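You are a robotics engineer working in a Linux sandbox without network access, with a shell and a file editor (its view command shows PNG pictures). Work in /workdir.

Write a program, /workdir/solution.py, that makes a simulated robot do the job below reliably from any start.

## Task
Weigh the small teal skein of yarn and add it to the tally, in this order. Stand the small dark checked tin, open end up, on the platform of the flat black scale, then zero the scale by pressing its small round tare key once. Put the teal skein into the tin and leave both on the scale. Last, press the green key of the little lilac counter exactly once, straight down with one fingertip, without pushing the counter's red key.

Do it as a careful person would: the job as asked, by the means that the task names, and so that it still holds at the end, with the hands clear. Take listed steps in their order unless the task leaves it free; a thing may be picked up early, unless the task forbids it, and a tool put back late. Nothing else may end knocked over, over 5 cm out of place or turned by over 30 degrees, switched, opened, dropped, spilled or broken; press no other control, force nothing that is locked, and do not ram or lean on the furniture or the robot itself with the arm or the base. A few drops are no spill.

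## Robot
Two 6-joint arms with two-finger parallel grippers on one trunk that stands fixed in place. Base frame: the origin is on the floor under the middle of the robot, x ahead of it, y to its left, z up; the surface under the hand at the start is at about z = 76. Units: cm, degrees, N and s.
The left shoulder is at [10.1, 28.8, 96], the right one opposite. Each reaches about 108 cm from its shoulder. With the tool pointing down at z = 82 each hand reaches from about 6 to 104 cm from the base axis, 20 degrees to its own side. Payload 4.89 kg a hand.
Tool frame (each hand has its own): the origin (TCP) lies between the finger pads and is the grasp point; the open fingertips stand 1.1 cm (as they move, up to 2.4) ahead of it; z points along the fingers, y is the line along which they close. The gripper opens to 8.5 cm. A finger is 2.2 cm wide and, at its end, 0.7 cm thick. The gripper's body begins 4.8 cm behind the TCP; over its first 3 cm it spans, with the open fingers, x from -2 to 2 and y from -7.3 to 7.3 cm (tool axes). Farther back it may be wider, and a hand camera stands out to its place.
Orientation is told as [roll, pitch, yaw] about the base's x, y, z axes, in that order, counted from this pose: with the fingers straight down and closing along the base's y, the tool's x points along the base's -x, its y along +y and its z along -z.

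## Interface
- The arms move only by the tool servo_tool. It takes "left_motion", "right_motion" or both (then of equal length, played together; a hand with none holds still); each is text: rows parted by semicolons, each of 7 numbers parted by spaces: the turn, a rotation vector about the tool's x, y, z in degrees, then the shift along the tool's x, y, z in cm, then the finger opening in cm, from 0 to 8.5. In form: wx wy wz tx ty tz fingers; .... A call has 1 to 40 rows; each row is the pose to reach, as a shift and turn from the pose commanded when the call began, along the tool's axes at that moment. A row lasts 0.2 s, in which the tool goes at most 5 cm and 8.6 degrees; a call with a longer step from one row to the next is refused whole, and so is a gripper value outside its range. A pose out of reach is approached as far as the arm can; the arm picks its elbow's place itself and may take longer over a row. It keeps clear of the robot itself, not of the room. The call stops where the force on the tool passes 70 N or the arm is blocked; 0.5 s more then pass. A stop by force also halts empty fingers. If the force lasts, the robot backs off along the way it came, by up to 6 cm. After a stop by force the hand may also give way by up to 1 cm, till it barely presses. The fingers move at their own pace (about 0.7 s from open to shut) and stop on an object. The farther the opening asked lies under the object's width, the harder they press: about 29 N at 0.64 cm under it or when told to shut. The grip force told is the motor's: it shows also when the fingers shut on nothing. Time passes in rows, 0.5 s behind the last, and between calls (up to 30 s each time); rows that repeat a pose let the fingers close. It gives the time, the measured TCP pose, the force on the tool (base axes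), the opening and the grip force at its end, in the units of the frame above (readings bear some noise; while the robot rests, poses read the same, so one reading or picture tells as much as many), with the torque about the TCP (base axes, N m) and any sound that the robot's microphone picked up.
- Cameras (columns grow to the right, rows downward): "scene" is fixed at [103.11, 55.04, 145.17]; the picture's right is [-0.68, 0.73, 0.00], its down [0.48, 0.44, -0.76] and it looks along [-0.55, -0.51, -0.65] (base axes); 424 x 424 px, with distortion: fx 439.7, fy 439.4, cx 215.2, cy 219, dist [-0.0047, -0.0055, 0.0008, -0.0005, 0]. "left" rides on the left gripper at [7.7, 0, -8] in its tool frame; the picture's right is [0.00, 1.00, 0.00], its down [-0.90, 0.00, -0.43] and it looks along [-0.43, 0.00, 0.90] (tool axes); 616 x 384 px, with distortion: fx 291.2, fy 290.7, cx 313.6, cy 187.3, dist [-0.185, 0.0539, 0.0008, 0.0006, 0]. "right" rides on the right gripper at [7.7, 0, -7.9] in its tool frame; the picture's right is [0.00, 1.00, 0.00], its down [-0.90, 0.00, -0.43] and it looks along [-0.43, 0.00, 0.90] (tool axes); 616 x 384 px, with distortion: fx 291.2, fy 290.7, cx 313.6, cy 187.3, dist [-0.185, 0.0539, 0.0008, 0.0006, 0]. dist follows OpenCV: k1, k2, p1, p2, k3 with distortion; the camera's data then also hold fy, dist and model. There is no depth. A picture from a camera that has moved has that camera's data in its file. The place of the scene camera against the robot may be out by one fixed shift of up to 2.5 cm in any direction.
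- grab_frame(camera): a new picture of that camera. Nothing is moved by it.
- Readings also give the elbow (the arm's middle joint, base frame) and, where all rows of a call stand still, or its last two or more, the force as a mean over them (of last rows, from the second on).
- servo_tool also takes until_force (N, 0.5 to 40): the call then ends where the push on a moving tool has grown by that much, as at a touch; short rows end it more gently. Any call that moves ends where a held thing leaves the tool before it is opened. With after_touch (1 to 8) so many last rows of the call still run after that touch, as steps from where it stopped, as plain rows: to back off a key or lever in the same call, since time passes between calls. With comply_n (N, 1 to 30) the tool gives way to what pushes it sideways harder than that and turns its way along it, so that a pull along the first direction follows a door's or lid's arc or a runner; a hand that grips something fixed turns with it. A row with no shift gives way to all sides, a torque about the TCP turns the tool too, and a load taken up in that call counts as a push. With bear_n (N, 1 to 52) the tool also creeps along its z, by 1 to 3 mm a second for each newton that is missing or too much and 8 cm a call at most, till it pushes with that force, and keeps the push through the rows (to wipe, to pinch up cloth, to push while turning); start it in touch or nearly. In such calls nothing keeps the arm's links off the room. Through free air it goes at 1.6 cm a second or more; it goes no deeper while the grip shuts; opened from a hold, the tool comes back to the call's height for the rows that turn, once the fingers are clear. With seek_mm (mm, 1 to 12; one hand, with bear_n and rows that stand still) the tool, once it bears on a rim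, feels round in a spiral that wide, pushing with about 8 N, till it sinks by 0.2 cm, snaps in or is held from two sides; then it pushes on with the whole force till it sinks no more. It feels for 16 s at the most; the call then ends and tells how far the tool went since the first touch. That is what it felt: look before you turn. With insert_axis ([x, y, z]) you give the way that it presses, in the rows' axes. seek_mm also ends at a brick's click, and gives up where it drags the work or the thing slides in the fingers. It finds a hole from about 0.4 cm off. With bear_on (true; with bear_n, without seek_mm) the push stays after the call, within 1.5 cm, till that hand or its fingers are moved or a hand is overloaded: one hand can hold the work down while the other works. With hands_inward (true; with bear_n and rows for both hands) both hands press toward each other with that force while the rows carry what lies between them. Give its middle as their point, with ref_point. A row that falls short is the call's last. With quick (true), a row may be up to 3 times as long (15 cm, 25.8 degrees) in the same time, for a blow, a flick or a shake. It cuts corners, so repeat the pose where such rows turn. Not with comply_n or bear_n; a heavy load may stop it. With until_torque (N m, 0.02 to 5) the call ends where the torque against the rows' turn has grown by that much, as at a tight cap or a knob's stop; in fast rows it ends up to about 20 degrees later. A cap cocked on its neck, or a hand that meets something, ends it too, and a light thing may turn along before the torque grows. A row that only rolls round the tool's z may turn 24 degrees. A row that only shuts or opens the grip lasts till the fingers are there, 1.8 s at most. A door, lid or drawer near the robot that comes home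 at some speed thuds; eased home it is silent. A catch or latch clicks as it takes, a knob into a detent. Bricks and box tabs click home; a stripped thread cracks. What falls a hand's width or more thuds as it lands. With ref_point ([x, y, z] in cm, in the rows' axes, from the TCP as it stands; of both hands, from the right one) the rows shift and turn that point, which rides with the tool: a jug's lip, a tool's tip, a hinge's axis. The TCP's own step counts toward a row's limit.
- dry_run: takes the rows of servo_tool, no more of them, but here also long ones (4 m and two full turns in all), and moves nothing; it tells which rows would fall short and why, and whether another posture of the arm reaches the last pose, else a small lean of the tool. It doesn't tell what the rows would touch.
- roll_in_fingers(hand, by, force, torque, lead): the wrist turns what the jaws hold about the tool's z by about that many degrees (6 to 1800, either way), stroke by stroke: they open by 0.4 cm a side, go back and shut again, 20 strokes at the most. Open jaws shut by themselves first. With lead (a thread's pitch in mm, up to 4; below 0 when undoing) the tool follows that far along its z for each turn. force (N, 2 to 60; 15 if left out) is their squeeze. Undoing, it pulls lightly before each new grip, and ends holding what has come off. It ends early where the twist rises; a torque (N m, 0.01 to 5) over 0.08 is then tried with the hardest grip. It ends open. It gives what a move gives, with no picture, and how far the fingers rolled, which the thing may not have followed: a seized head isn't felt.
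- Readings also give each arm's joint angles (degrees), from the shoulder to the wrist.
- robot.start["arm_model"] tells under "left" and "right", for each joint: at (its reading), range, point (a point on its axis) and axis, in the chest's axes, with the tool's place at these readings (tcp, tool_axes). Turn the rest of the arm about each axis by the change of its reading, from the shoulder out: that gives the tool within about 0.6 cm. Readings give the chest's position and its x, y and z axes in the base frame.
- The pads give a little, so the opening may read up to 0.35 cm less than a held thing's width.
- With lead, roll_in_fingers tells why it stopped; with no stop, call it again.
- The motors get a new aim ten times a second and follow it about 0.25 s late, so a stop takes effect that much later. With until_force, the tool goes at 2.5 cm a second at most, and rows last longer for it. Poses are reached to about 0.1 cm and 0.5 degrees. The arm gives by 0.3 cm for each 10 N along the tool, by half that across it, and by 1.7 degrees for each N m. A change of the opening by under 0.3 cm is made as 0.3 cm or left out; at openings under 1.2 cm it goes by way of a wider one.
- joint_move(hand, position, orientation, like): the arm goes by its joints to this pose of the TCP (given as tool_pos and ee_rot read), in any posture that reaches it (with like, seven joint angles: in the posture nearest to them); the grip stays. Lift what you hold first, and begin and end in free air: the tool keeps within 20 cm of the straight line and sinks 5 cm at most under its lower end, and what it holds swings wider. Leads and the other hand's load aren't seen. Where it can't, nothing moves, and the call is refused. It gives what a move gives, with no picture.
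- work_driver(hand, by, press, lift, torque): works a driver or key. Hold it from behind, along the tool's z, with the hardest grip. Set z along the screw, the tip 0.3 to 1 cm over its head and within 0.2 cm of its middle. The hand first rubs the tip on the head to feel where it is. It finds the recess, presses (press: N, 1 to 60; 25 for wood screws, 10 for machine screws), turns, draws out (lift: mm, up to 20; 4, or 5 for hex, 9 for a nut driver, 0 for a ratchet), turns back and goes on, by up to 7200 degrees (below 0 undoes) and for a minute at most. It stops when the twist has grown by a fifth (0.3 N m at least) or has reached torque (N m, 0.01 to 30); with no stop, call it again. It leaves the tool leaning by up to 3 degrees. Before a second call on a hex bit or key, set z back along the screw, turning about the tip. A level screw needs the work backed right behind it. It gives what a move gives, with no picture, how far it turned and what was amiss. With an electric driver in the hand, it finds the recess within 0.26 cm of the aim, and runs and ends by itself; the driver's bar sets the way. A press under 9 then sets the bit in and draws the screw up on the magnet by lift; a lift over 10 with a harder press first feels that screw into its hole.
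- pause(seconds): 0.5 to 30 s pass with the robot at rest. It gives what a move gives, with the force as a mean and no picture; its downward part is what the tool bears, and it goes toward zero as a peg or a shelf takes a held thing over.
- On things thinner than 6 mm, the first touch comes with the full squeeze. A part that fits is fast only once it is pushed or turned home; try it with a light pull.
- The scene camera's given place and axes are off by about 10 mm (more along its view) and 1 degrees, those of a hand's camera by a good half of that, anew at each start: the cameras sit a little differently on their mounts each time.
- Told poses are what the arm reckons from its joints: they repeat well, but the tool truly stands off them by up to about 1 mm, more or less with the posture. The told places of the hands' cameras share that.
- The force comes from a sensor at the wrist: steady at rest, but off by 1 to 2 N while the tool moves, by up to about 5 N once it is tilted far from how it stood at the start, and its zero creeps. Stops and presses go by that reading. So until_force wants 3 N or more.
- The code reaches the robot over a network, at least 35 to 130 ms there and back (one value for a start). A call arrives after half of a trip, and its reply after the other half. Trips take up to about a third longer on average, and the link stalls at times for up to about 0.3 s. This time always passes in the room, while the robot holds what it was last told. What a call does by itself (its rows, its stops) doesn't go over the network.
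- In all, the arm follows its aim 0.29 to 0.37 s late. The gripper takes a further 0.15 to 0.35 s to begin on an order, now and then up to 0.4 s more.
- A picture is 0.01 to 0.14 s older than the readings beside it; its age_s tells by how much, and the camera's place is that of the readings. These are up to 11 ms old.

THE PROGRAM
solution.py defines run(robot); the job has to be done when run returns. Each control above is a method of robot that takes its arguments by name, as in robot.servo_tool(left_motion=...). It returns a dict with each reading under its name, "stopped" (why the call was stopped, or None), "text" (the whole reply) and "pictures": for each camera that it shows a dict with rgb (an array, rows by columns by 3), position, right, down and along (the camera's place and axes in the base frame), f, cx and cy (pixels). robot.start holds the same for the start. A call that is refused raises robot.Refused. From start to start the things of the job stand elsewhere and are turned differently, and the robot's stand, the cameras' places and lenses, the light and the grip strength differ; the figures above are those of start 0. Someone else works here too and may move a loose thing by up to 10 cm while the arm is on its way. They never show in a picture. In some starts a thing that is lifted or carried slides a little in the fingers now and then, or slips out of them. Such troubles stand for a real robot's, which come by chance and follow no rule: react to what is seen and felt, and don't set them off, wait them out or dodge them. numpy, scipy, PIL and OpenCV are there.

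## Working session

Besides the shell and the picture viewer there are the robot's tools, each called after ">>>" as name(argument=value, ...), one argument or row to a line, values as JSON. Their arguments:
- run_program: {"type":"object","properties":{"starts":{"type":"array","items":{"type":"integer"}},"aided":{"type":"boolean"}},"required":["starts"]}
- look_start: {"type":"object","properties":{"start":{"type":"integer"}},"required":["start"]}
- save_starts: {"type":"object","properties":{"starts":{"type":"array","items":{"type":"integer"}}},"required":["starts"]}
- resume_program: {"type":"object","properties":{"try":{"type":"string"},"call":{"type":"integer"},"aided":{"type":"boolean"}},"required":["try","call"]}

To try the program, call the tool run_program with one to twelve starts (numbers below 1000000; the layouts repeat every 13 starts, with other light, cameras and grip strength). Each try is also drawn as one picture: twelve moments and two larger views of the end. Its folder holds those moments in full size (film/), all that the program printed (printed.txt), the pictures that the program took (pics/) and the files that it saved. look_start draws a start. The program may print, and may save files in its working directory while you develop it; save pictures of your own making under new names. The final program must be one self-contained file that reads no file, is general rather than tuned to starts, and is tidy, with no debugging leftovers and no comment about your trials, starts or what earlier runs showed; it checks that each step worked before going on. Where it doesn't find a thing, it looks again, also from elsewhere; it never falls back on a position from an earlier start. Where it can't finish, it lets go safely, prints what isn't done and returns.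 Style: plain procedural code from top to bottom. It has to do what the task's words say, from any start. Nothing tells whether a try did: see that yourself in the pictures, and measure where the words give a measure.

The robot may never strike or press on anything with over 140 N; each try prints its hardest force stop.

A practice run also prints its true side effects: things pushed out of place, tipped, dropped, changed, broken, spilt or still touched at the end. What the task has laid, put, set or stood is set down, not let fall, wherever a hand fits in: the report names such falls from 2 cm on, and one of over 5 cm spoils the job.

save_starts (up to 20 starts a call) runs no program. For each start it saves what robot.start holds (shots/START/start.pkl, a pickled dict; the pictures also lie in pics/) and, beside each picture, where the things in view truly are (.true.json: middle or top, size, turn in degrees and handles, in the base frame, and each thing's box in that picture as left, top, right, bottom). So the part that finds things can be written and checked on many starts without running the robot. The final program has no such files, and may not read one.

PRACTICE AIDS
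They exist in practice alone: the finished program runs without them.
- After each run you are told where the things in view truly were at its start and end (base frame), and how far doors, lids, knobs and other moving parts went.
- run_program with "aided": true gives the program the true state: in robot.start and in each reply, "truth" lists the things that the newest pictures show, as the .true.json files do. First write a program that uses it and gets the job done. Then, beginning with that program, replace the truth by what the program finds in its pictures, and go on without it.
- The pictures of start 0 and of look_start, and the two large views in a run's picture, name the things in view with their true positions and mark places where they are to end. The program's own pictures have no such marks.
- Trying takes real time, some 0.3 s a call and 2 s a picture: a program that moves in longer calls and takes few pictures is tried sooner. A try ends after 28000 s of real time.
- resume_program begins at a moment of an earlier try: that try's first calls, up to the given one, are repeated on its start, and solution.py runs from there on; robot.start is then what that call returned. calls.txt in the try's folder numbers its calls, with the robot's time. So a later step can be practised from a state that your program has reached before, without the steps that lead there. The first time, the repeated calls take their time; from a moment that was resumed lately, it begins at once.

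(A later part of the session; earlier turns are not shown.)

View /workdir/runs/006_start4/film.png

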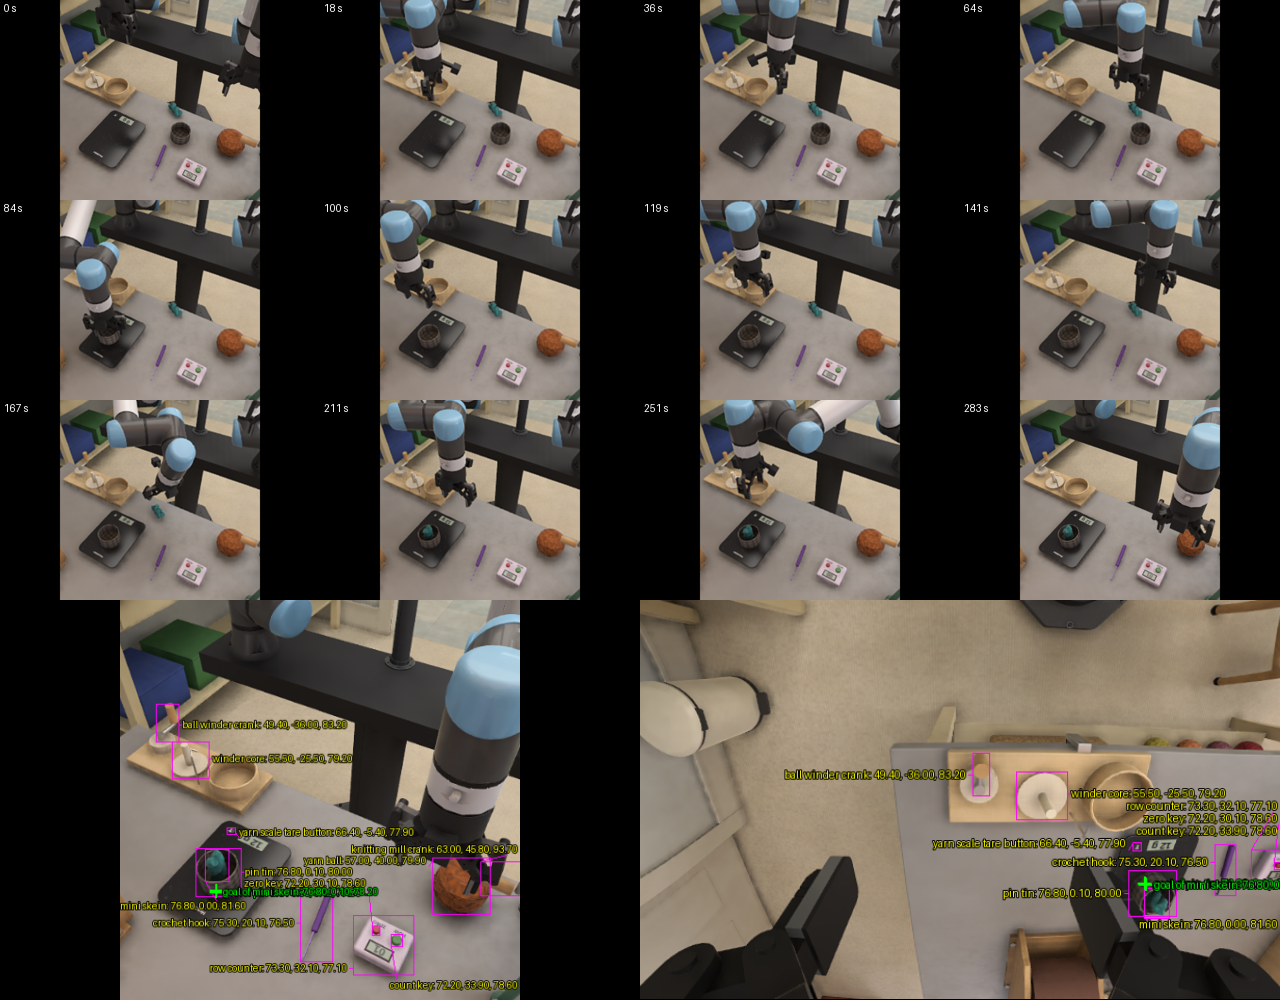

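```bash
cd /workdir && cat -n main.py | sed -n 1,330p
```

```text
     1	"""Weigh the teal skein in the tin on the scale, then add one to the row counter.
     2	
     3	Lengths are in cm, angles in degrees, places in the base frame. A hand's attitude is
     4	(yaw, lean, roll); with a positive lean the fingers point to the side that the camera is on.
     5	"""
     6	import itertools
     7	
     8	import cv2
     9	import numpy as np
    10	from scipy.optimize import least_squares
    11	from scipy.spatial.transform import Rotation
    12	
    13	UP = np.array([0.0, 0.0, 1.0])
    14	SIDE = {"left": 1.0, "right": -1.0}
    15	OPEN = 8.5
    16	OPEN_TIP, SHUT_TIP = 1.1, 2.3           # how far the fingertips stand ahead of the TCP
    17	LOOKOUTS = [(51, 3, 116), (62, 3, 108), (42, 0, 112), (54, -14, 114), (52, 14, 116)]
    18	
    19	TIN_HEIGHT, TIN_BORE, TIN_FLOOR = 4.5, 3.5, 0.4
    20	SKEIN_LENGTH, SKEIN_THICKNESS = 6.8, 3.3
    21	SCALE_LENGTH, SCALE_WIDTH, SCALE_HEIGHT = 22.0, 17.0, 1.8
    22	DISPLAY_TO_TARE, DISPLAY_TO_MIDDLE, DISPLAY_TO_PLATFORM = 5.5, 8.6, 10.4
    23	TARE_HEIGHT, TARE_TRAVEL = 0.3, 0.2     # over the scale's top
    24	COUNTER_HEIGHT, KEY_HEIGHT, KEY_TRAVEL, KEY_SPACING = 2.2, 0.7, 0.3, 3.8
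    25	
    26	reading = {}    # the newest readings
    27	asked = {}      # the opening last asked of each gripper
    28	mounts = {}     # the measured mounting error of each hand camera: shift and rotation vector
    29	known = {}      # the table's height, the scale's pose and the look of its display at zero
    30	
    31	
    32	class Unfinished(Exception):
    33	    """A step can't be done."""
    34	
    35	
    36	def unit(vector):
    37	    return vector / np.linalg.norm(vector, axis=-1, keepdims=True)
    38	
    39	
    40	def apart(a, b):
    41	    """Level distance between places."""
    42	    return np.linalg.norm(np.asarray(a)[..., :2] - np.asarray(b)[..., :2], axis=-1)
    43	
    44	
    45	def at_height(place, height):
    46	    """That place, so high over the table."""
    47	    return np.array([place[0], place[1], known["table"] + height])
    48	
    49	
    50	# ---------------------------------------------------------------- moving
    51	
    52	def tcp(hand):
    53	    return np.array(reading[hand + "_tool_pos"], float)
    54	
    55	
    56	def attitude(hand):
    57	    return np.array(reading[hand + "_ee_rot"], float)[::-1]
    58	
    59	
    60	def tool_axes(angles):
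    61	    return Rotation.from_euler("ZYX", angles, degrees=True).as_matrix() @ np.diag([-1.0, 1.0, -1.0])
    62	
    63	
    64	def line(start, end, step, turn):
    65	    """Evenly spaced (place, attitude) poses that lead from start to end."""
    66	    shift, swing = end[0] - start[0], np.array(end[1], float) - start[1]
    67	    count = int(max(1, np.ceil(np.linalg.norm(shift) / step), np.ceil(np.linalg.norm(swing) / turn)))
    68	    return [(start[0] + shift * k / count, start[1] + swing * k / count) for k in range(1, count + 1)]
    69	
    70	
    71	def motion(hand, poses):
    72	    """The rows that take the hand through these poses."""
    73	    origin, axes = tcp(hand), tool_axes(attitude(hand))
    74	    rows = [[*Rotation.from_matrix(axes.T @ tool_axes(angles)).as_rotvec(degrees=True),
    75	             *(axes.T @ (place - origin)), asked[hand]] for place, angles in poses]
    76	    return {hand + "_motion": "; ".join(" ".join(f"{x:.3f}" for x in row) for row in rows)}
    77	
    78	
    79	def move(robot, hand, place=None, angles=None, opening=None, step=3.0, **stops):
    80	    """Go straight to a pose. False if the move was stopped on the way."""
    81	    if opening is not None:
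    82	        asked[hand] = opening
    83	    here = (tcp(hand), attitude(hand))
    84	    there = (here[0] if place is None else np.array(place, float), here[1] if angles is None else angles)
    85	    poses = line(here, there, step, 6.5)
    86	    for first in range(0, len(poses), 25):
    87	        reading.update(robot.servo_tool(**motion(hand, poses[first:first + 25]), **stops))
    88	        if reading["stopped"]:
    89	            return False
    90	    return True
    91	
    92	
    93	def travel(robot, hand, place, angles=None, opening=None):
    94	    """Take an empty hand through free air: up before it goes across, across before it goes down."""
    95	    start = tcp(hand)
    96	    level = max(min(start[2], place[2]), known["table"] + 14)
    97	    stages = [(place, angles)]
    98	    if apart(start, place) > 4 or (angles is not None and np.abs(attitude(hand) - angles).max() > 10):
    99	        if place[2] < level - 1:
   100	            stages.insert(0, ([place[0], place[1], level], angles))
   101	        if start[2] < level - 1:
   102	            stages.insert(0, ([start[0], start[1], level], None))
   103	    for goal, turned in stages:
   104	        if not move(robot, hand, goal, turned, opening if goal is place else None):
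   105	            raise Unfinished(f"the {hand} arm met something on its way: {reading['stopped']}")
   106	
   107	
   108	def set_fingers(robot, hand, opening):
   109	    asked[hand] = opening
   110	    reading.update(robot.servo_tool(**{hand + "_motion": f"0 0 0 0 0 0 {opening}"}))
   111	
   112	
   113	def holds(hand):
   114	    return reading[hand + "_gripper_force"] > 3 and reading[hand + "_gripper_width"] > asked[hand] + 0.1
   115	
   116	
   117	def reaches(robot, hand, goals):
   118	    poses = [(tcp(hand), attitude(hand))]
   119	    for goal in goals:
   120	        poses += line(poses[-1], goal, 15, 30)
   121	    try:
   122	        return "fall short" not in robot.dry_run(**motion(hand, poses[1:]))["text"]
   123	    except robot.Refused:
   124	        return False
   125	
   126	
   127	def arm_base(hand):
   128	    return np.array(reading["arm_model"][hand]["point"][0], float)
   129	
   130	
   131	def park(robot, hand):
   132	    travel(robot, hand, at_height(tcp(hand), max(38, tcp(hand)[2] - known["table"])))
   133	    travel(robot, hand, at_height((42, 38 * SIDE[hand]), 39), (0, 0, 0))
   134	
   135	
   136	# ---------------------------------------------------------------- pictures
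   137	
   138	def take_view(robot, hand):
   139	    """A picture from the resting hand, its colours counted against the grey of the table."""
   140	    reading.update(robot.pause(seconds=0.5))
   141	    view = dict(robot.grab_frame(camera=hand)["pictures"][hand])
   142	    view.update(hand=hand, tcp=tcp(hand), tool=tool_axes(attitude(hand)), gap=reading[hand + "_gripper_width"])
   143	    rgb = np.asarray(view["rgb"], np.float32)
   144	    soft = cv2.blur(rgb, (5, 5))
   145	    value = soft.max(axis=2)
   146	    saturation = 1 - soft.min(axis=2) / (value + 1)
   147	    bright = value > 0.6 * np.percentile(value, 90)
   148	    grey = bright & (saturation <= np.percentile(saturation[bright], 50))
   149	    view["colour"] = rgb / np.median(soft[grey], axis=0)
   150	    return view
   151	
   152	
   153	def camera(view, mount=None):
   154	    """The camera's place and axes, put right by its mounting error."""
   155	    if mount is None:
   156	        mount = mounts.get(view["hand"], np.zeros(6))
   157	    axes = np.array([view["right"], view["down"], view["along"]], float).T
   158	    return view["position"] + axes @ mount[:3], axes @ Rotation.from_rotvec(mount[3:], degrees=True).as_matrix()
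   159	
   160	
   161	def sample(view, points):
   162	    """The colours seen at a grid of points, and which of them are in sight past the fingers."""
   163	    eye, axes = camera(view)
   164	    local = (points - eye) @ axes
   165	    depth = np.maximum(local[..., 2], 1e-3)
   166	    x, y = np.clip(local[..., 0] / depth, -3, 3), np.clip(local[..., 1] / depth, -3, 3)
   167	    k1, k2, p1, p2, k3 = view["dist"]
   168	    r2 = x * x + y * y
   169	    gain = 1 + r2 * (k1 + r2 * (k2 + r2 * k3))
   170	    u = view["cx"] + view["f"] * (x * gain + 2 * p1 * x * y + p2 * (r2 + 2 * x * x))
   171	    v = view["cy"] + view["fy"] * (y * gain + p1 * (r2 + 2 * y * y) + 2 * p2 * x * y)
   172	    colour = cv2.remap(view["colour"], u.astype(np.float32), v.astype(np.float32), cv2.INTER_CUBIC,
   173	                       borderMode=cv2.BORDER_REPLICATE)
   174	    height, width = view["colour"].shape[:2]
   175	    seen = (u > 0) & (u < width - 1) & (v > 0) & (v < height - 1)
   176	    start, ray = (eye - view["tcp"]) @ view["tool"], (points - eye) @ view["tool"]
   177	    tip = min(SHUT_TIP, OPEN_TIP + 0.3 * (OPEN - view["gap"]))
   178	    for face in (1.1, -1.1):
   179	        share = (face - start[0]) / np.minimum(ray[..., 0], -1e-6)
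   180	        aside, ahead = np.abs(start[1] + share * ray[..., 1]), start[2] + share * ray[..., 2]
   181	        finger = (ahead < tip + 0.3) & (aside > view["gap"] / 2 - 0.3) & (aside < view["gap"] / 2 + 1.6 + tip - ahead)
   182	        seen &= ~((share < 1) & (finger | (ahead < -3.5)))
   183	    return np.maximum(colour, 0.01), seen
   184	
   185	
   186	def plane_grid(middle, half_x, half_y, cell, x_axis=(1.0, 0.0, 0.0)):
   187	    """Points of a level grid round a middle; rows run along x_axis."""
   188	    x, y = (np.arange(-half, half + cell / 2, cell) for half in (half_x, half_y))
   189	    return middle + x[:, None, None] * np.array(x_axis) + y[None, :, None] * np.cross(UP, x_axis)
   190	
   191	
   192	def smooth(image, cells):
   193	    return cv2.GaussianBlur(image.astype(np.float32), (0, 0), max(cells, 0.6))
   194	
   195	
   196	def blobs(view, middle, half, wanted, areas, bridge=0.3):
   197	    """The whole patches of a wanted colour, as points on the level of the middle."""
   198	    cell = half / 300
   199	    grid = plane_grid(middle, half, half, cell)
   200	    colour, seen = sample(view, grid)
   201	    mask = wanted(*np.moveaxis(smooth(colour, 0.07 / cell), 2, 0)) & seen
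   202	    size = 2 * int(round(bridge / cell / 2)) + 1
   203	    mask = cv2.morphologyEx(mask.astype(np.uint8), cv2.MORPH_CLOSE,
   204	                            cv2.getStructuringElement(cv2.MORPH_ELLIPSE, (size, size)))
   205	    count, labels, stats, _ = cv2.connectedComponentsWithStats(mask)
   206	    inner = cv2.erode(seen.astype(np.uint8), np.ones((3, 3)), borderValue=0)
   207	    cut = np.bincount(labels[inner == 0], minlength=count) * cell
   208	    return [grid[labels == k] for k in range(1, count)
   209	            if areas[0] < stats[k, cv2.CC_STAT_AREA] * cell ** 2 < areas[1] and cut[k] < 1]
   210	
   211	
   212	def crossings(eyes, rays, used):
   213	    """Where bundles of rays (view, bundle, xyz) meet, and by how much each ray misses."""
   214	    across = (np.eye(3) - rays[..., None] * rays[..., None, :]) * used[..., None, None]
   215	    points = np.linalg.solve(across.sum(0) + 1e-9 * np.eye(3), (across @ eyes[:, None, :, None]).sum(0))[..., 0]
   216	    return points, (across @ (points - eyes[:, None])[..., None])[..., 0]
   217	
   218	
   219	def triangulate(views, marks):
   220	    """The point that lies behind one mark in each view, and the widest miss."""
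   221	    eyes = np.array([camera(view)[0] for view in views])
   222	    points, misses = crossings(eyes, unit(np.array(marks) - eyes)[:, None], np.ones((len(views), 1)))
   223	    return points[0], np.linalg.norm(misses, axis=-1).max()
   224	
   225	
   226	def fit_mount(views, middle):
   227	    """Track corners through the views and find the camera mounting at which their rays meet."""
   228	    half, cell, window = 28, 0.1, (25, 25)
   229	    grid = plane_grid(middle, half, half, cell)
   230	    images = []
   231	    for view in views:
   232	        colour, seen = sample(view, grid)
   233	        light = np.log(colour.mean(axis=2) + 0.15)
   234	        detail = np.clip(128 + 150 * (smooth(light, 1.2) - smooth(light, 10)), 0, 255)
   235	        images.append((detail.astype(np.uint8), cv2.erode(seen.astype(np.uint8), np.ones(window))))
   236	    first = images[0][0]
   237	    corners = cv2.goodFeaturesToTrack(first, 150, 0.02, 7, mask=images[0][1], blockSize=11)
   238	    rays, used = [], []
   239	    for view, (image, seen) in zip(views, images):
   240	        found, status, _ = cv2.calcOpticalFlowPyrLK(first, image, corners, None, winSize=window, maxLevel=3)
   241	        found = np.clip(found[:, 0], 0, len(image) - 1)
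   242	        alike = np.array([cv2.matchTemplate(cv2.getRectSubPix(first, window, a), cv2.getRectSubPix(image, window, b),
   243	                                            cv2.TM_CCOEFF_NORMED)[0, 0]
   244	                          for a, b in zip(corners[:, 0].tolist(), found.tolist())])
   245	        used.append((status[:, 0] > 0) & (alike > 0.9) & (seen[tuple(found[:, ::-1].astype(int).T)] > 0))
   246	        eye, axes = camera(view)
   247	        rays.append(unit(grid[0, 0] + np.c_[found[:, ::-1] * cell, np.zeros(len(found))] - eye) @ axes)
   248	    tracked = np.sum(used, axis=0) >= 4
   249	    rays, used = np.array(rays)[:, tracked], np.array(used)[:, tracked]
   250	    if tracked.sum() < 6:
   251	        return None
   252	
   253	    def misses(mount):
   254	        eyes, axes = zip(*(camera(view, mount) for view in views))
   255	        miss = crossings(np.array(eyes), rays @ np.transpose(axes, (0, 2, 1)), used)[1]
   256	        return np.r_[miss[used].ravel(), 0.02 * mount]
   257	
   258	    mount = least_squares(misses, np.zeros(6), loss="soft_l1", f_scale=0.04).x
   259	    fit = least_squares(misses, mount, loss="cauchy", f_scale=0.04)
   260	    return fit.x if np.median(np.abs(fit.fun)) < 0.06 and np.abs(fit.x).max() < 3 else None
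   261	
   262	
   263	# ---------------------------------------------------------------- finding things
   264	
   265	def pale_green(red, green, blue):
   266	    return (green > 0.6) & (green > 1.015 * red) & (green > 1.035 * blue) & (green < 1.25 * red)
   267	
   268	
   269	def teal(red, green, blue):
   270	    return (red < 0.62 * green) & (blue > 0.88 * green) & (blue < 1.25 * green) & (green > 0.15)
   271	
   272	
   273	def key_green(red, green, blue):
   274	    return (green > 1.25 * red) & (green > 1.25 * blue) & (green > 0.3)
   275	
   276	
   277	def key_red(red, green, blue):
   278	    return (red > 1.6 * green) & (red > 1.6 * blue) & (red > 0.4)
   279	
   280	
   281	def outline(points):
   282	    """Middle, length, width and long direction of the rectangle round a patch."""
   283	    (x, y), (a, b), angle = cv2.minAreaRect(points[:, :2].astype(np.float32))
   284	    angle = np.radians(angle if a > b else angle + 90)
   285	    return np.array([x, y, points[0, 2]]), max(a, b), min(a, b), np.array([np.cos(angle), np.sin(angle), 0])
   286	
   287	
   288	def scale_marks(view, near, half):
   289	    """The scale's display and the white letter on the tare key beside it."""
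   290	    for patch in blobs(view, at_height(near, SCALE_HEIGHT), half, pale_green, (8, 22), bridge=1.0):
   291	        display, length, width, along = outline(patch)
   292	        if not (5.2 < length < 7.2 and 1.8 < width < 3.4):
   293	            continue
   294	        for sign in (1, -1):
   295	            grid = plane_grid(display + sign * DISPLAY_TO_TARE * along + TARE_HEIGHT * UP, 1.2, 1.2, 0.04, along)
   296	            colour, seen = sample(view, grid)
   297	            light = smooth(colour.min(axis=2), 1.5)
   298	            ground = np.median(light)
   299	            letter = light > (ground + light.max()) / 2
   300	            if seen.all() and ground < 0.65 and light.max() > ground + 0.15 and letter.mean() < 0.3:
   301	                rows, columns = np.nonzero(letter)
   302	                return display, (grid[rows.min(), columns.min()] + grid[rows.max(), columns.max()]) / 2
   303	    return None
   304	
   305	
   306	def find_scale(views, near, half):
   307	    marks = [scale_marks(view, near, half) for view in views]
   308	    if any(mark is None for mark in marks) or apart(marks[0][0], marks[-1][0]) > 3:
   309	        return None
   310	    display, tare = np.mean(marks, axis=0)
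   311	    back = unit(np.cross(UP, tare - display))
   312	    return {"at": display, "tare": tare, "back": back, "platform": display + DISPLAY_TO_PLATFORM * back,
   313	            "marks": [mark[0] for mark in marks]}
   314	
   315	
   316	def find_counter(views, near, half):
   317	    level, found = at_height(near, COUNTER_HEIGHT + KEY_HEIGHT / 2), []
   318	    for view in views:
   319	        greens = [patch.mean(axis=0) for patch in blobs(view, level, half, key_green, (1.2, 5.5))]
   320	        reds = [patch.mean(axis=0) for patch in blobs(view, level, half, key_red, (0.6, 4.0))]
   321	        pairs = [pair for pair in itertools.product(greens, reds) if abs(apart(*pair) - KEY_SPACING) < 0.5]
   322	        if len(pairs) != 1:
   323	            return None
   324	        found.append(pairs[0])
   325	    if apart(found[0][0], found[-1][0]) > 1:
   326	        return None
   327	    green, red = np.mean(found, axis=0)
   328	    back = unit(np.cross(UP, red - green))
   329	    return {"at": green + KEY_HEIGHT / 2 * UP, "back": back,
   330	            "display": at_height((green + red) / 2 + 3.05 * back, COUNTER_HEIGHT)}
```

```bash
cd /workdir && cat -n main.py | sed -n 330,760p
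```

```text
   330	            "display": at_height((green + red) / 2 + 3.05 * back, COUNTER_HEIGHT)}
   331	
   332	
   333	def over_scale(points, margin=0.0):
   334	    scale = known["scale"]
   335	    offset = points - scale["at"] - DISPLAY_TO_MIDDLE * scale["back"]
   336	    return ((np.abs(offset @ scale["back"]) < SCALE_LENGTH / 2 + margin)
   337	            & (np.abs(offset @ np.cross(UP, scale["back"])) < SCALE_WIDTH / 2 + margin))
   338	
   339	
   340	def rim_map(view, grid, cell):
   341	    """For each grid point, how well a dark disc of the tin's bore with a lighter rim lies round it."""
   342	    colour, seen = sample(view, grid)
   343	    light = smooth(colour.mean(axis=2), 0.1 / cell)
   344	    slope = np.array(np.gradient(np.log(light + 0.1), cell))
   345	    slope *= seen / (np.hypot(*slope) + 0.5)
   346	    reach = int(4.2 / cell)
   347	    offset = np.mgrid[-reach:reach + 1, -reach:reach + 1] * cell
   348	    radius = np.hypot(*offset)
   349	    ring = np.exp(-0.5 * ((radius - TIN_BORE + 0.06) / 0.12) ** 2)
   350	    rim = sum(cv2.filter2D(slope[k], -1, ring * offset[k] / TIN_BORE / ring.sum()) for k in (0, 1))
   351	    disc = (radius < TIN_BORE - 0.3) & (radius > 2)
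   352	    return rim * cv2.filter2D((light < 0.7).astype(np.float32), -1, disc / disc.sum())
   353	
   354	
   355	def find_tin(views, near, half, supports=(0.0, SCALE_HEIGHT)):
   356	    """The middle of the rim of the tin, standing on the table or on the scale."""
   357	    cell, best = max(half / 300, 0.06), {"score": 0.33}
   358	    for support in supports:
   359	        grid = plane_grid(at_height(near, support + TIN_HEIGHT), half, half, cell)
   360	        score = np.mean([rim_map(view, grid, cell) for view in views], axis=0)
   361	        score *= over_scale(grid) == (support > 0)
   362	        if score.max() > best["score"]:
   363	            best = {"score": score.max(), "at": grid[np.unravel_index(score.argmax(), score.shape)],
   364	                    "support": support}
   365	    return best if "at" in best else None
   366	
   367	
   368	def skein_axis(patch):
   369	    """The length and the level direction of the skein's outline."""
   370	    spread, directions = np.linalg.eigh(np.cov(patch[:, :2].T))
   371	    return np.sqrt(14 * spread[1]), np.r_[directions[:, 1], 0]
   372	
   373	
   374	def find_skein(views, near, half):
   375	    level, best = at_height(near, SKEIN_THICKNESS / 2), {"size": 0}
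   376	    for patches in itertools.product(*(blobs(view, level, half, teal, (4, 60)) for view in views)):
   377	        middle, miss = triangulate(views, [patch.mean(axis=0) for patch in patches])
   378	        size = min(len(patch) for patch in patches)
   379	        if miss < 0.7 and 0 < middle[2] - known["table"] < 10 and size > best["size"]:
   380	            eyes = [camera(view)[0] for view in views]
   381	            shapes = [eye + (patch - eye) * (middle[2] - eye[2]) / (level[2] - eye[2])
   382	                      for eye, patch in zip(eyes, patches)]
   383	            length, axis = skein_axis(np.vstack(shapes))
   384	            best = {"size": size, "at": middle, "axis": axis, "length": length}
   385	    return best if "at" in best and best["length"] < 9 else None
   386	
   387	
   388	def display_image(view, middle, back, half_x, half_y):
   389	    return smooth(sample(view, plane_grid(middle, half_x, half_y, 0.05, back))[0].mean(axis=2), 1.5)
   390	
   391	
   392	def same_figures(image, other):
   393	    return cv2.matchTemplate(image, other[4:-4, 4:-4], cv2.TM_CCOEFF_NORMED).max() > 0.88
   394	
   395	
   396	def crowding(views, thing, poses, opening):
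   397	    """For each pose, how much of the gripper would stand low over something other than bare table."""
   398	    half, cell = 16, 0.25
   399	    grid = plane_grid(at_height(thing["at"], 2), half, half, cell)
   400	    taken = np.ones(grid.shape[:2], bool)
   401	    for view in views:
   402	        colour, seen = sample(view, grid)
   403	        colour = smooth(colour, 1)
   404	        taken &= ~(seen & (colour.min(axis=2) > 0.87 * colour.max(axis=2)) & (colour.mean(axis=2) > 0.55))
   405	    heights = np.where(taken & (apart(grid, thing["at"]) > thing["radius"]), 8.0, 0.0)
   406	    heights[over_scale(grid, 0.3)] = SCALE_HEIGHT + 0.4
   407	    heights[apart(grid, known["scale"]["platform"]) < 4.3] = SCALE_HEIGHT + TIN_HEIGHT + 0.7
   408	    heights = smooth(heights, 2)
   409	    finger, knuckle = opening / 2 + 0.7, 5.0 + 0.27 * opening
   410	    body = [(x, side * y, z) for side in (-1, 1)
   411	            for width, y, z in ((1.1, finger, 1.5), (1.1, finger + 0.6, -1.5), (2, knuckle, -4.8), (2, 3, -4.8))
   412	            for x in (-width, 0, width)] + [(x, y, -6.5) for x in (6.5, 10) for y in (-2, 2)]
   413	    costs = []
   414	    for place, angles in poses:
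   415	        points = place + np.array(body) @ tool_axes(angles).T
   416	        rows, columns = np.clip(np.round((points - grid[0, 0])[:, :2] / cell), 0, len(grid) - 1).astype(int).T
   417	        costs.append(np.maximum(heights[rows, columns] - (points[:, 2] - known["table"]), 0).sum())
   418	    return np.array(costs)
   419	
   420	
   421	# ---------------------------------------------------------------- looking
   422	
   423	def look_from_two_sides(robot, hand, middle, spread):
   424	    """Two pictures, taken left and right of a place, which is drawn in to the arm's easy reach."""
   425	    outward = (np.array(middle, float) - arm_base(hand)) * [1, 1, 0]
   426	    easy = 80 - 0.35 * max(middle[2] - 92, 0)
   427	    middle = middle - unit(outward) * max(np.linalg.norm(outward) - easy, 0)
   428	    views = []
   429	    for side in sorted((-spread, spread), key=lambda side: abs(middle[1] + side - tcp(hand)[1])):
   430	        travel(robot, hand, middle + [0, side, 0], (0, 0, 0), OPEN)
   431	        views.append(take_view(robot, hand))
   432	    return views
   433	
   434	
   435	def search(robot, hand, finder):
   436	    """Yield the rough places at which a thing shows from one lookout after another."""
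   437	    for lookout in LOOKOUTS:
   438	        views = look_from_two_sides(robot, hand, lookout, 9)
   439	        thing = finder(views, np.add(lookout, (10, 0, 0)), 45)
   440	        if thing:
   441	            yield thing["at"]
   442	
   443	
   444	def locate(robot, hand, finder, name, guess=None):
   445	    """Measure a thing from close by; search the table if it isn't near the guess."""
   446	    for place in itertools.chain([] if guess is None else [guess], search(robot, hand, finder)):
   447	        views = look_from_two_sides(robot, hand, at_height(place - [0, 2 * SIDE[hand], 0], 18), 4.5)
   448	        thing = finder(views, place, 18)
   449	        if thing:
   450	            return dict(thing, views=views)
   451	    raise Unfinished(f"the {name} was not found")
   452	
   453	
   454	def bring_in(robot, hand):
   455	    """Clear the other hand away; on first use, calibrate this hand's camera over the scale's display."""
   456	    if known.get("hand") not in (None, hand):
   457	        park(robot, known["hand"])
   458	    known["hand"] = hand
   459	    if hand in mounts:
   460	        return
   461	    for display in search(robot, hand, find_scale):
   462	        views = []
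   463	        for yaw, lean, roll, distance in ((0, 0, 0, 26), (-70, 0, 0, 18), (0, -15, 18, 20), (0, 0, 0, 14),
   464	                                          (30, 12, -18, 18), (80, 0, 0, 18), (140, 10, 0, 20)):
   465	            angles = (-SIDE[hand] * yaw, lean, -SIDE[hand] * roll)
   466	            place = display - tool_axes(angles) @ [2, 0, distance]
   467	            if reaches(robot, hand, [(place, angles)]):
   468	                travel(robot, hand, place, angles, OPEN)
   469	                views.append(take_view(robot, hand))
   470	        mount = fit_mount(views, display) if len(views) >= 5 else None
   471	        if mount is None:
   472	            continue
   473	        mounts[hand] = mount
   474	        marks = [(view, scale_marks(view, display, 12)) for view in views]
   475	        marks = [(view, mark[0]) for view, mark in marks if mark]
   476	        if len(marks) >= 3:
   477	            known["table"] = triangulate(*zip(*marks))[0][2] - SCALE_HEIGHT
   478	            return
   479	    raise Unfinished(f"the {hand} camera could not be calibrated on the scale")
   480	
   481	
   482	def look_at_scale(robot, hand):
   483	    """Measure the scale's pose anew and give the image of its display."""
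   484	    scale = locate(robot, hand, find_scale, "scale", known["scale"]["at"] if "scale" in known else None)
   485	    known["scale"] = scale
   486	    return np.mean([display_image(view, mark, scale["back"], 1.0, 2.7)
   487	                    for view, mark in zip(scale["views"], scale["marks"])], axis=0)
   488	
   489	
   490	# ---------------------------------------------------------------- the tin
   491	
   492	def on_platform(tin):
   493	    return tin["support"] > 0 and apart(tin["at"], known["scale"]["platform"]) < 2.5
   494	
   495	
   496	def pick_tin(robot, hand, tin):
   497	    """Grip the tin across its outside. True if it is held, None if this hand can't reach."""
   498	    heading = np.degrees(np.arctan2(*(tin["at"] - arm_base(hand))[1::-1]))
   499	    choices = [(yaw, lean, 0) for lean in (0, -18) for yaw in range(-90, 91, 15)]
   500	    grip = tin["at"] - 1.9 * UP
   501	    costs = crowding(tin["views"], dict(tin, radius=4.6), [(grip, angles) for angles in choices], OPEN)
   502	    costs += [abs(yaw - heading / 2) / 60 + abs(lean) / 6 for yaw, lean, _ in choices]
   503	    for k in np.argsort(costs):
   504	        angles = choices[k]
   505	        if reaches(robot, hand, [(grip + 12 * UP, angles), (known["scale"]["platform"] + 12 * UP, angles)]):
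   506	            break
   507	    else:
   508	        return None
   509	    travel(robot, hand, grip + 5.5 * UP, angles, OPEN)
   510	    seen = find_tin([take_view(robot, hand)], tin["at"], 8, [tin["support"]])
   511	    if not seen or apart(seen["at"], tin["at"]) > 0.6:
   512	        return False
   513	    grip = seen["at"] - 1.9 * UP
   514	    travel(robot, hand, grip + 4 * UP, angles)
   515	    if not move(robot, hand, grip, angles, step=0.35, until_force=5):
   516	        return False
   517	    set_fingers(robot, hand, 6.8)
   518	    return holds(hand)
   519	
   520	
   521	def set_tin_down(robot, hand, support):
   522	    """Carry the tin just over the low things on the table and lower it till the platform bears it."""
   523	    over_foot = tcp(hand)[2] - known["table"] - support
   524	    platform = known["scale"]["platform"]
   525	    for place in (at_height(tcp(hand), over_foot + 4.2), at_height(platform, over_foot + 4.2)):
   526	        if not (move(robot, hand, place, step=2) and holds(hand)):
   527	            break
   528	    if holds(hand):
   529	        move(robot, hand, at_height(tcp(hand), over_foot - 0.5), step=0.25, until_force=3.5)
   530	
   531	
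   532	def stand_tin_on_scale(robot, guess=None):
   533	    """Make sure that the tin stands on the platform, and give its place."""
   534	    hand = "right"
   535	    for _ in range(9):
   536	        bring_in(robot, hand)
   537	        tin = locate(robot, hand, find_tin, "tin", guess)
   538	        if on_platform(tin):
   539	            return tin
   540	        held = pick_tin(robot, hand, tin)
   541	        if held is None:
   542	            hand, guess = "left" if hand == "right" else "right", tin["at"]
   543	            continue
   544	        if held:
   545	            set_tin_down(robot, hand, tin["support"])
   546	        guess = tcp(hand)
   547	        set_fingers(robot, hand, OPEN)
   548	        travel(robot, hand, at_height(guess, 14))
   549	        if held:
   550	            look_at_scale(robot, hand)
   551	    raise Unfinished("the tin could not be brought to the platform")
   552	
   553	
   554	# ---------------------------------------------------------------- the keys
   555	
   556	def push_key(robot, hand, touch, key_travel, firmness):
   557	    """One stroke straight down from over the TCP place `touch` till the key has bottomed, and back."""
   558	    clicked = False
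   559	    if move(robot, hand, touch + 0.5 * UP, step=0.4, until_force=5):
   560	        goal = touch - (key_travel + 0.2) * UP
   561	        while move(robot, hand, goal, step=0.35):
   562	            clicked = clicked or "click" in reading["text"]
   563	            force = reading[hand + "_force"][2]
   564	            if force > (4.5 if clicked else firmness) or tcp(hand)[2] < touch[2] - key_travel - 0.9:
   565	                break
   566	            goal = tcp(hand) - 0.2 * UP
   567	    clicked = clicked or "click" in reading["text"]
   568	    move(robot, hand, tcp(hand) + 4 * UP, step=1.5)
   569	    return clicked
   570	
   571	
   572	def zero_scale(robot):
   573	    hand = "right"
   574	    bring_in(robot, hand)
   575	    firmness, pushed = 12, False
   576	    for _ in range(6):
   577	        if same_figures(look_at_scale(robot, hand), known["zero"]):
   578	            if pushed:
   579	                return
   580	            stand_tin_on_scale(robot, known["scale"]["platform"])
   581	            bring_in(robot, hand)
   582	            continue
   583	        scale = known["scale"]
   584	        yaw = np.clip(np.degrees(np.arctan2(scale["back"][1], scale["back"][0])), -90, 90)
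   585	        travel(robot, hand, scale["tare"] + 7 * UP, (yaw, 0, 0), OPEN)
   586	        seen = find_scale([take_view(robot, hand)], scale["at"], 10)
   587	        if not seen or apart(seen["tare"], scale["tare"]) > 0.6:
   588	            continue
   589	        set_fingers(robot, hand, 0)
   590	        travel(robot, hand, seen["tare"] + (SHUT_TIP + 1.5) * UP)
   591	        push_key(robot, hand, seen["tare"] + SHUT_TIP * UP, TARE_TRAVEL, firmness)
   592	        firmness, pushed = min(firmness + 15, 45), True
   593	    raise Unfinished("the scale does not show zero")
   594	
   595	
   596	def count_once(robot):
   597	    """Press the green key with the outer finger of the open hand; the other hangs beside the counter."""
   598	    guess = next(search(robot, known["hand"], find_counter), None)
   599	    hand = "left" if guess is None else min(SIDE, key=lambda hand: apart(arm_base(hand), guess))
   600	    bring_in(robot, hand)
   601	    fingertip = np.array([0, SIDE[hand] * (OPEN / 2 + 0.35), -OPEN_TIP])
   602	    firmness, before, clicked = 12, None, False
   603	    for _ in range(6):
   604	        counter = locate(robot, hand, find_counter, "counter", guess)
   605	        guess = counter["at"]
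   606	        figures = np.mean([display_image(view, counter["display"], counter["back"], 0.75, 1.6)
   607	                           for view in counter["views"]], axis=0)
   608	        if before is not None and not same_figures(figures, before):
   609	            return
   610	        if clicked:
   611	            raise Unfinished("the green key clicked, but the counter's figures look unchanged")
   612	        travel(robot, hand, counter["at"] - fingertip + 5 * UP, (0, 0, 0), OPEN)
   613	        seen = find_counter([take_view(robot, hand)], counter["at"], 8)
   614	        if not seen or apart(seen["at"], counter["at"]) > 0.6:
   615	            continue
   616	        travel(robot, hand, seen["at"] - fingertip + 1.5 * UP, (0, 0, 0))
   617	        clicked = push_key(robot, hand, seen["at"] - fingertip, KEY_TRAVEL, firmness)
   618	        firmness, before = min(firmness + 15, 45), figures
   619	    raise Unfinished("the counter did not count")
   620	
   621	
   622	# ---------------------------------------------------------------- the skein
   623	
   624	def release_attitude(hand, grip_lean):
   625	    """The hand leans out to its own side, so that the skein hangs nearly on end."""
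   626	    return (-90 * SIDE[hand], max(grip_lean - 82, -60), 0)
   627	
   628	
   629	def pick_skein(robot, hand, skein, tin):
   630	    """Grip the skein by one half, the hand leaning along it.
   631	
   632	    Gives how it sits in the hand, False if it isn't held, None if this hand can't reach.
   633	    """
   634	    standing = skein["length"] < 5.2
   635	    along = np.degrees(np.arctan2(skein["axis"][1], skein["axis"][0]))
   636	    yaws = [yaw for yaw in along + np.arange(-360, 361, 45 if standing else 180) if -110 < -SIDE[hand] * yaw < 170]
   637	    choices = []
   638	    for yaw, lean in itertools.product(yaws, [0] if standing else [25, 15, 6]):
   639	        axes = tool_axes((yaw, lean, 0))
   640	        free_end = -UP if standing else tool_axes((yaw, 0, 0))[:, 0]
   641	        offset = -1.4 * free_end - 1.3 * axes[:, 2] / -axes[2, 2]
   642	        choices.append(((yaw, lean, 0), offset, free_end, release_attitude(hand, 82 if standing else lean)))
   643	    costs = crowding(skein["views"], dict(skein, radius=2.2),
   644	                     [(skein["at"] + offset, angles) for angles, offset, _, _ in choices], 5.2)
   645	    costs += [abs(angles[0] - release[0]) / 200 - angles[1] / 6 for angles, _, _, release in choices]
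   646	    for k in np.argsort(costs):
   647	        angles, offset, free_end, release = choices[k]
   648	        if reaches(robot, hand, [(skein["at"] + offset + 12 * UP, angles), (tin["at"] + 9 * UP, release)]):
   649	            break
   650	    else:
   651	        return None
   652	    travel(robot, hand, skein["at"] + offset + 5 * UP, angles, OPEN)
   653	    middles = [patch.mean(axis=0) for patch in blobs(take_view(robot, hand), skein["at"], 8, teal, (4, 60))]
   654	    if not any(apart(middle, skein["at"]) < 0.7 for middle in middles):
   655	        return False
   656	    set_fingers(robot, hand, 5.2)
   657	    if not move(robot, hand, skein["at"] + offset, angles, step=0.35, until_force=4):
   658	        if tcp(hand)[2] > (skein["at"] + offset)[2] + 1.7:
   659	            return False
   660	        move(robot, hand, tcp(hand) + 0.3 * UP)
   661	    axes = tool_axes(angles)
   662	    hold = {"middle": axes.T @ (skein["at"] - tcp(hand)) * [1, 0, 1], "end": axes.T @ free_end, "release": release}
   663	    set_fingers(robot, hand, 2.0)
   664	    return holds(hand) and hold
   665	
   666	
   667	def lower_skein_into_tin(robot, hand, hold, tin):
   668	    """The skein is too long to lie in the tin: stand it on the tin's floor, end first."""
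   669	    axes = tool_axes(hold["release"])
   670	    middle, end = axes @ hold["middle"], axes @ hold["end"]
   671	    sag = -end[2] * SKEIN_LENGTH / 2 + np.hypot(end[0], end[1]) * SKEIN_THICKNESS / 2
   672	    foot = middle + 1.25 * end * [1, 1, 0] - sag * UP
   673	    over = tin["at"] - foot + 1.5 * UP
   674	    lifted = [*tcp(hand)[:2], max(over[2], tcp(hand)[2] + 3)]
   675	    for place, angles in ((lifted, None), (over, hold["release"])):
   676	        if not (move(robot, hand, place, angles, step=2) and holds(hand)):
   677	            return
   678	    for shift in ((0, 0, 0), (0, 0.9, 0), (0, -0.9, 0), (0, 1.8, 0), (0, -1.8, 0)):
   679	        move(robot, hand, over + shift, step=1)
   680	        if holds(hand):
   681	            move(robot, hand, over + shift - (1.5 + TIN_HEIGHT - TIN_FLOOR + 0.5) * UP, step=0.25, until_force=3)
   682	        if not holds(hand) or tcp(hand)[2] + foot[2] < tin["at"][2] - 2:
   683	            return
   684	        move(robot, hand, over + shift, step=1)
   685	
   686	
   687	def in_tin(skein, tin):
   688	    return apart(skein["at"], tin["at"]) < 2.6 and skein["at"][2] < tin["at"][2] + 0.9
   689	
   690	
   691	def put_skein_in_tin(robot):
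   692	    hand, guess = "right", None
   693	    for _ in range(9):
   694	        tin = stand_tin_on_scale(robot, known["scale"]["platform"])
   695	        bring_in(robot, hand)
   696	        skein = locate(robot, hand, find_skein, "skein", guess)
   697	        if in_tin(skein, tin):
   698	            return
   699	        hold = pick_skein(robot, hand, skein, tin)
   700	        if hold is None:
   701	            hand, guess = "left" if hand == "right" else "right", skein["at"]
   702	            continue
   703	        if hold:
   704	            lower_skein_into_tin(robot, hand, hold, tin)
   705	        guess = tcp(hand)
   706	        set_fingers(robot, hand, max(asked[hand], 4.6))
   707	        move(robot, hand, tcp(hand) + 6 * UP, step=1)
   708	    raise Unfinished("the skein could not be put into the tin")
   709	
   710	
   711	# ---------------------------------------------------------------- the job
   712	
   713	def let_go(robot):
   714	    """Set down whatever is still held and lift the hands clear."""
   715	    for hand in SIDE:
   716	        if holds(hand):
   717	            move(robot, hand, at_height(tcp(hand), 2.5), step=0.3, until_force=4)
   718	            set_fingers(robot, hand, min(asked[hand] + 3, OPEN))
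   719	        if tcp(hand)[2] < known["table"] + 24:
   720	            move(robot, hand, at_height(tcp(hand), 25))
   721	
   722	
   723	def run(robot):
   724	    for memory in (reading, asked, mounts, known):
   725	        memory.clear()
   726	    reading.update(robot.start)
   727	    asked.update(left=OPEN, right=OPEN)
   728	    known["table"] = 76.0
   729	    to_do = ["stand the tin on the scale", "zero the scale", "put the skein into the tin", "press the green key"]
   730	    try:
   731	        park(robot, "left")
   732	        bring_in(robot, "right")
   733	        known["zero"] = look_at_scale(robot, "right")
   734	
   735	        stand_tin_on_scale(robot)
   736	        to_do.pop(0)
   737	
   738	        zero_scale(robot)
   739	        to_do.pop(0)
   740	
   741	        put_skein_in_tin(robot)
   742	        if same_figures(look_at_scale(robot, known["hand"]), known["zero"]):
   743	            raise Unfinished("the scale shows no weight for the skein")
   744	        to_do.pop(0)
   745	
   746	        count_once(robot)
   747	        print("Done: the skein is weighed in the tin and counted.")
   748	    except (Unfinished, robot.Refused) as trouble:
   749	        print(f"Stopped: {trouble}. Not done: {'; '.join(to_do)}.")
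   750	    let_go(robot)
```

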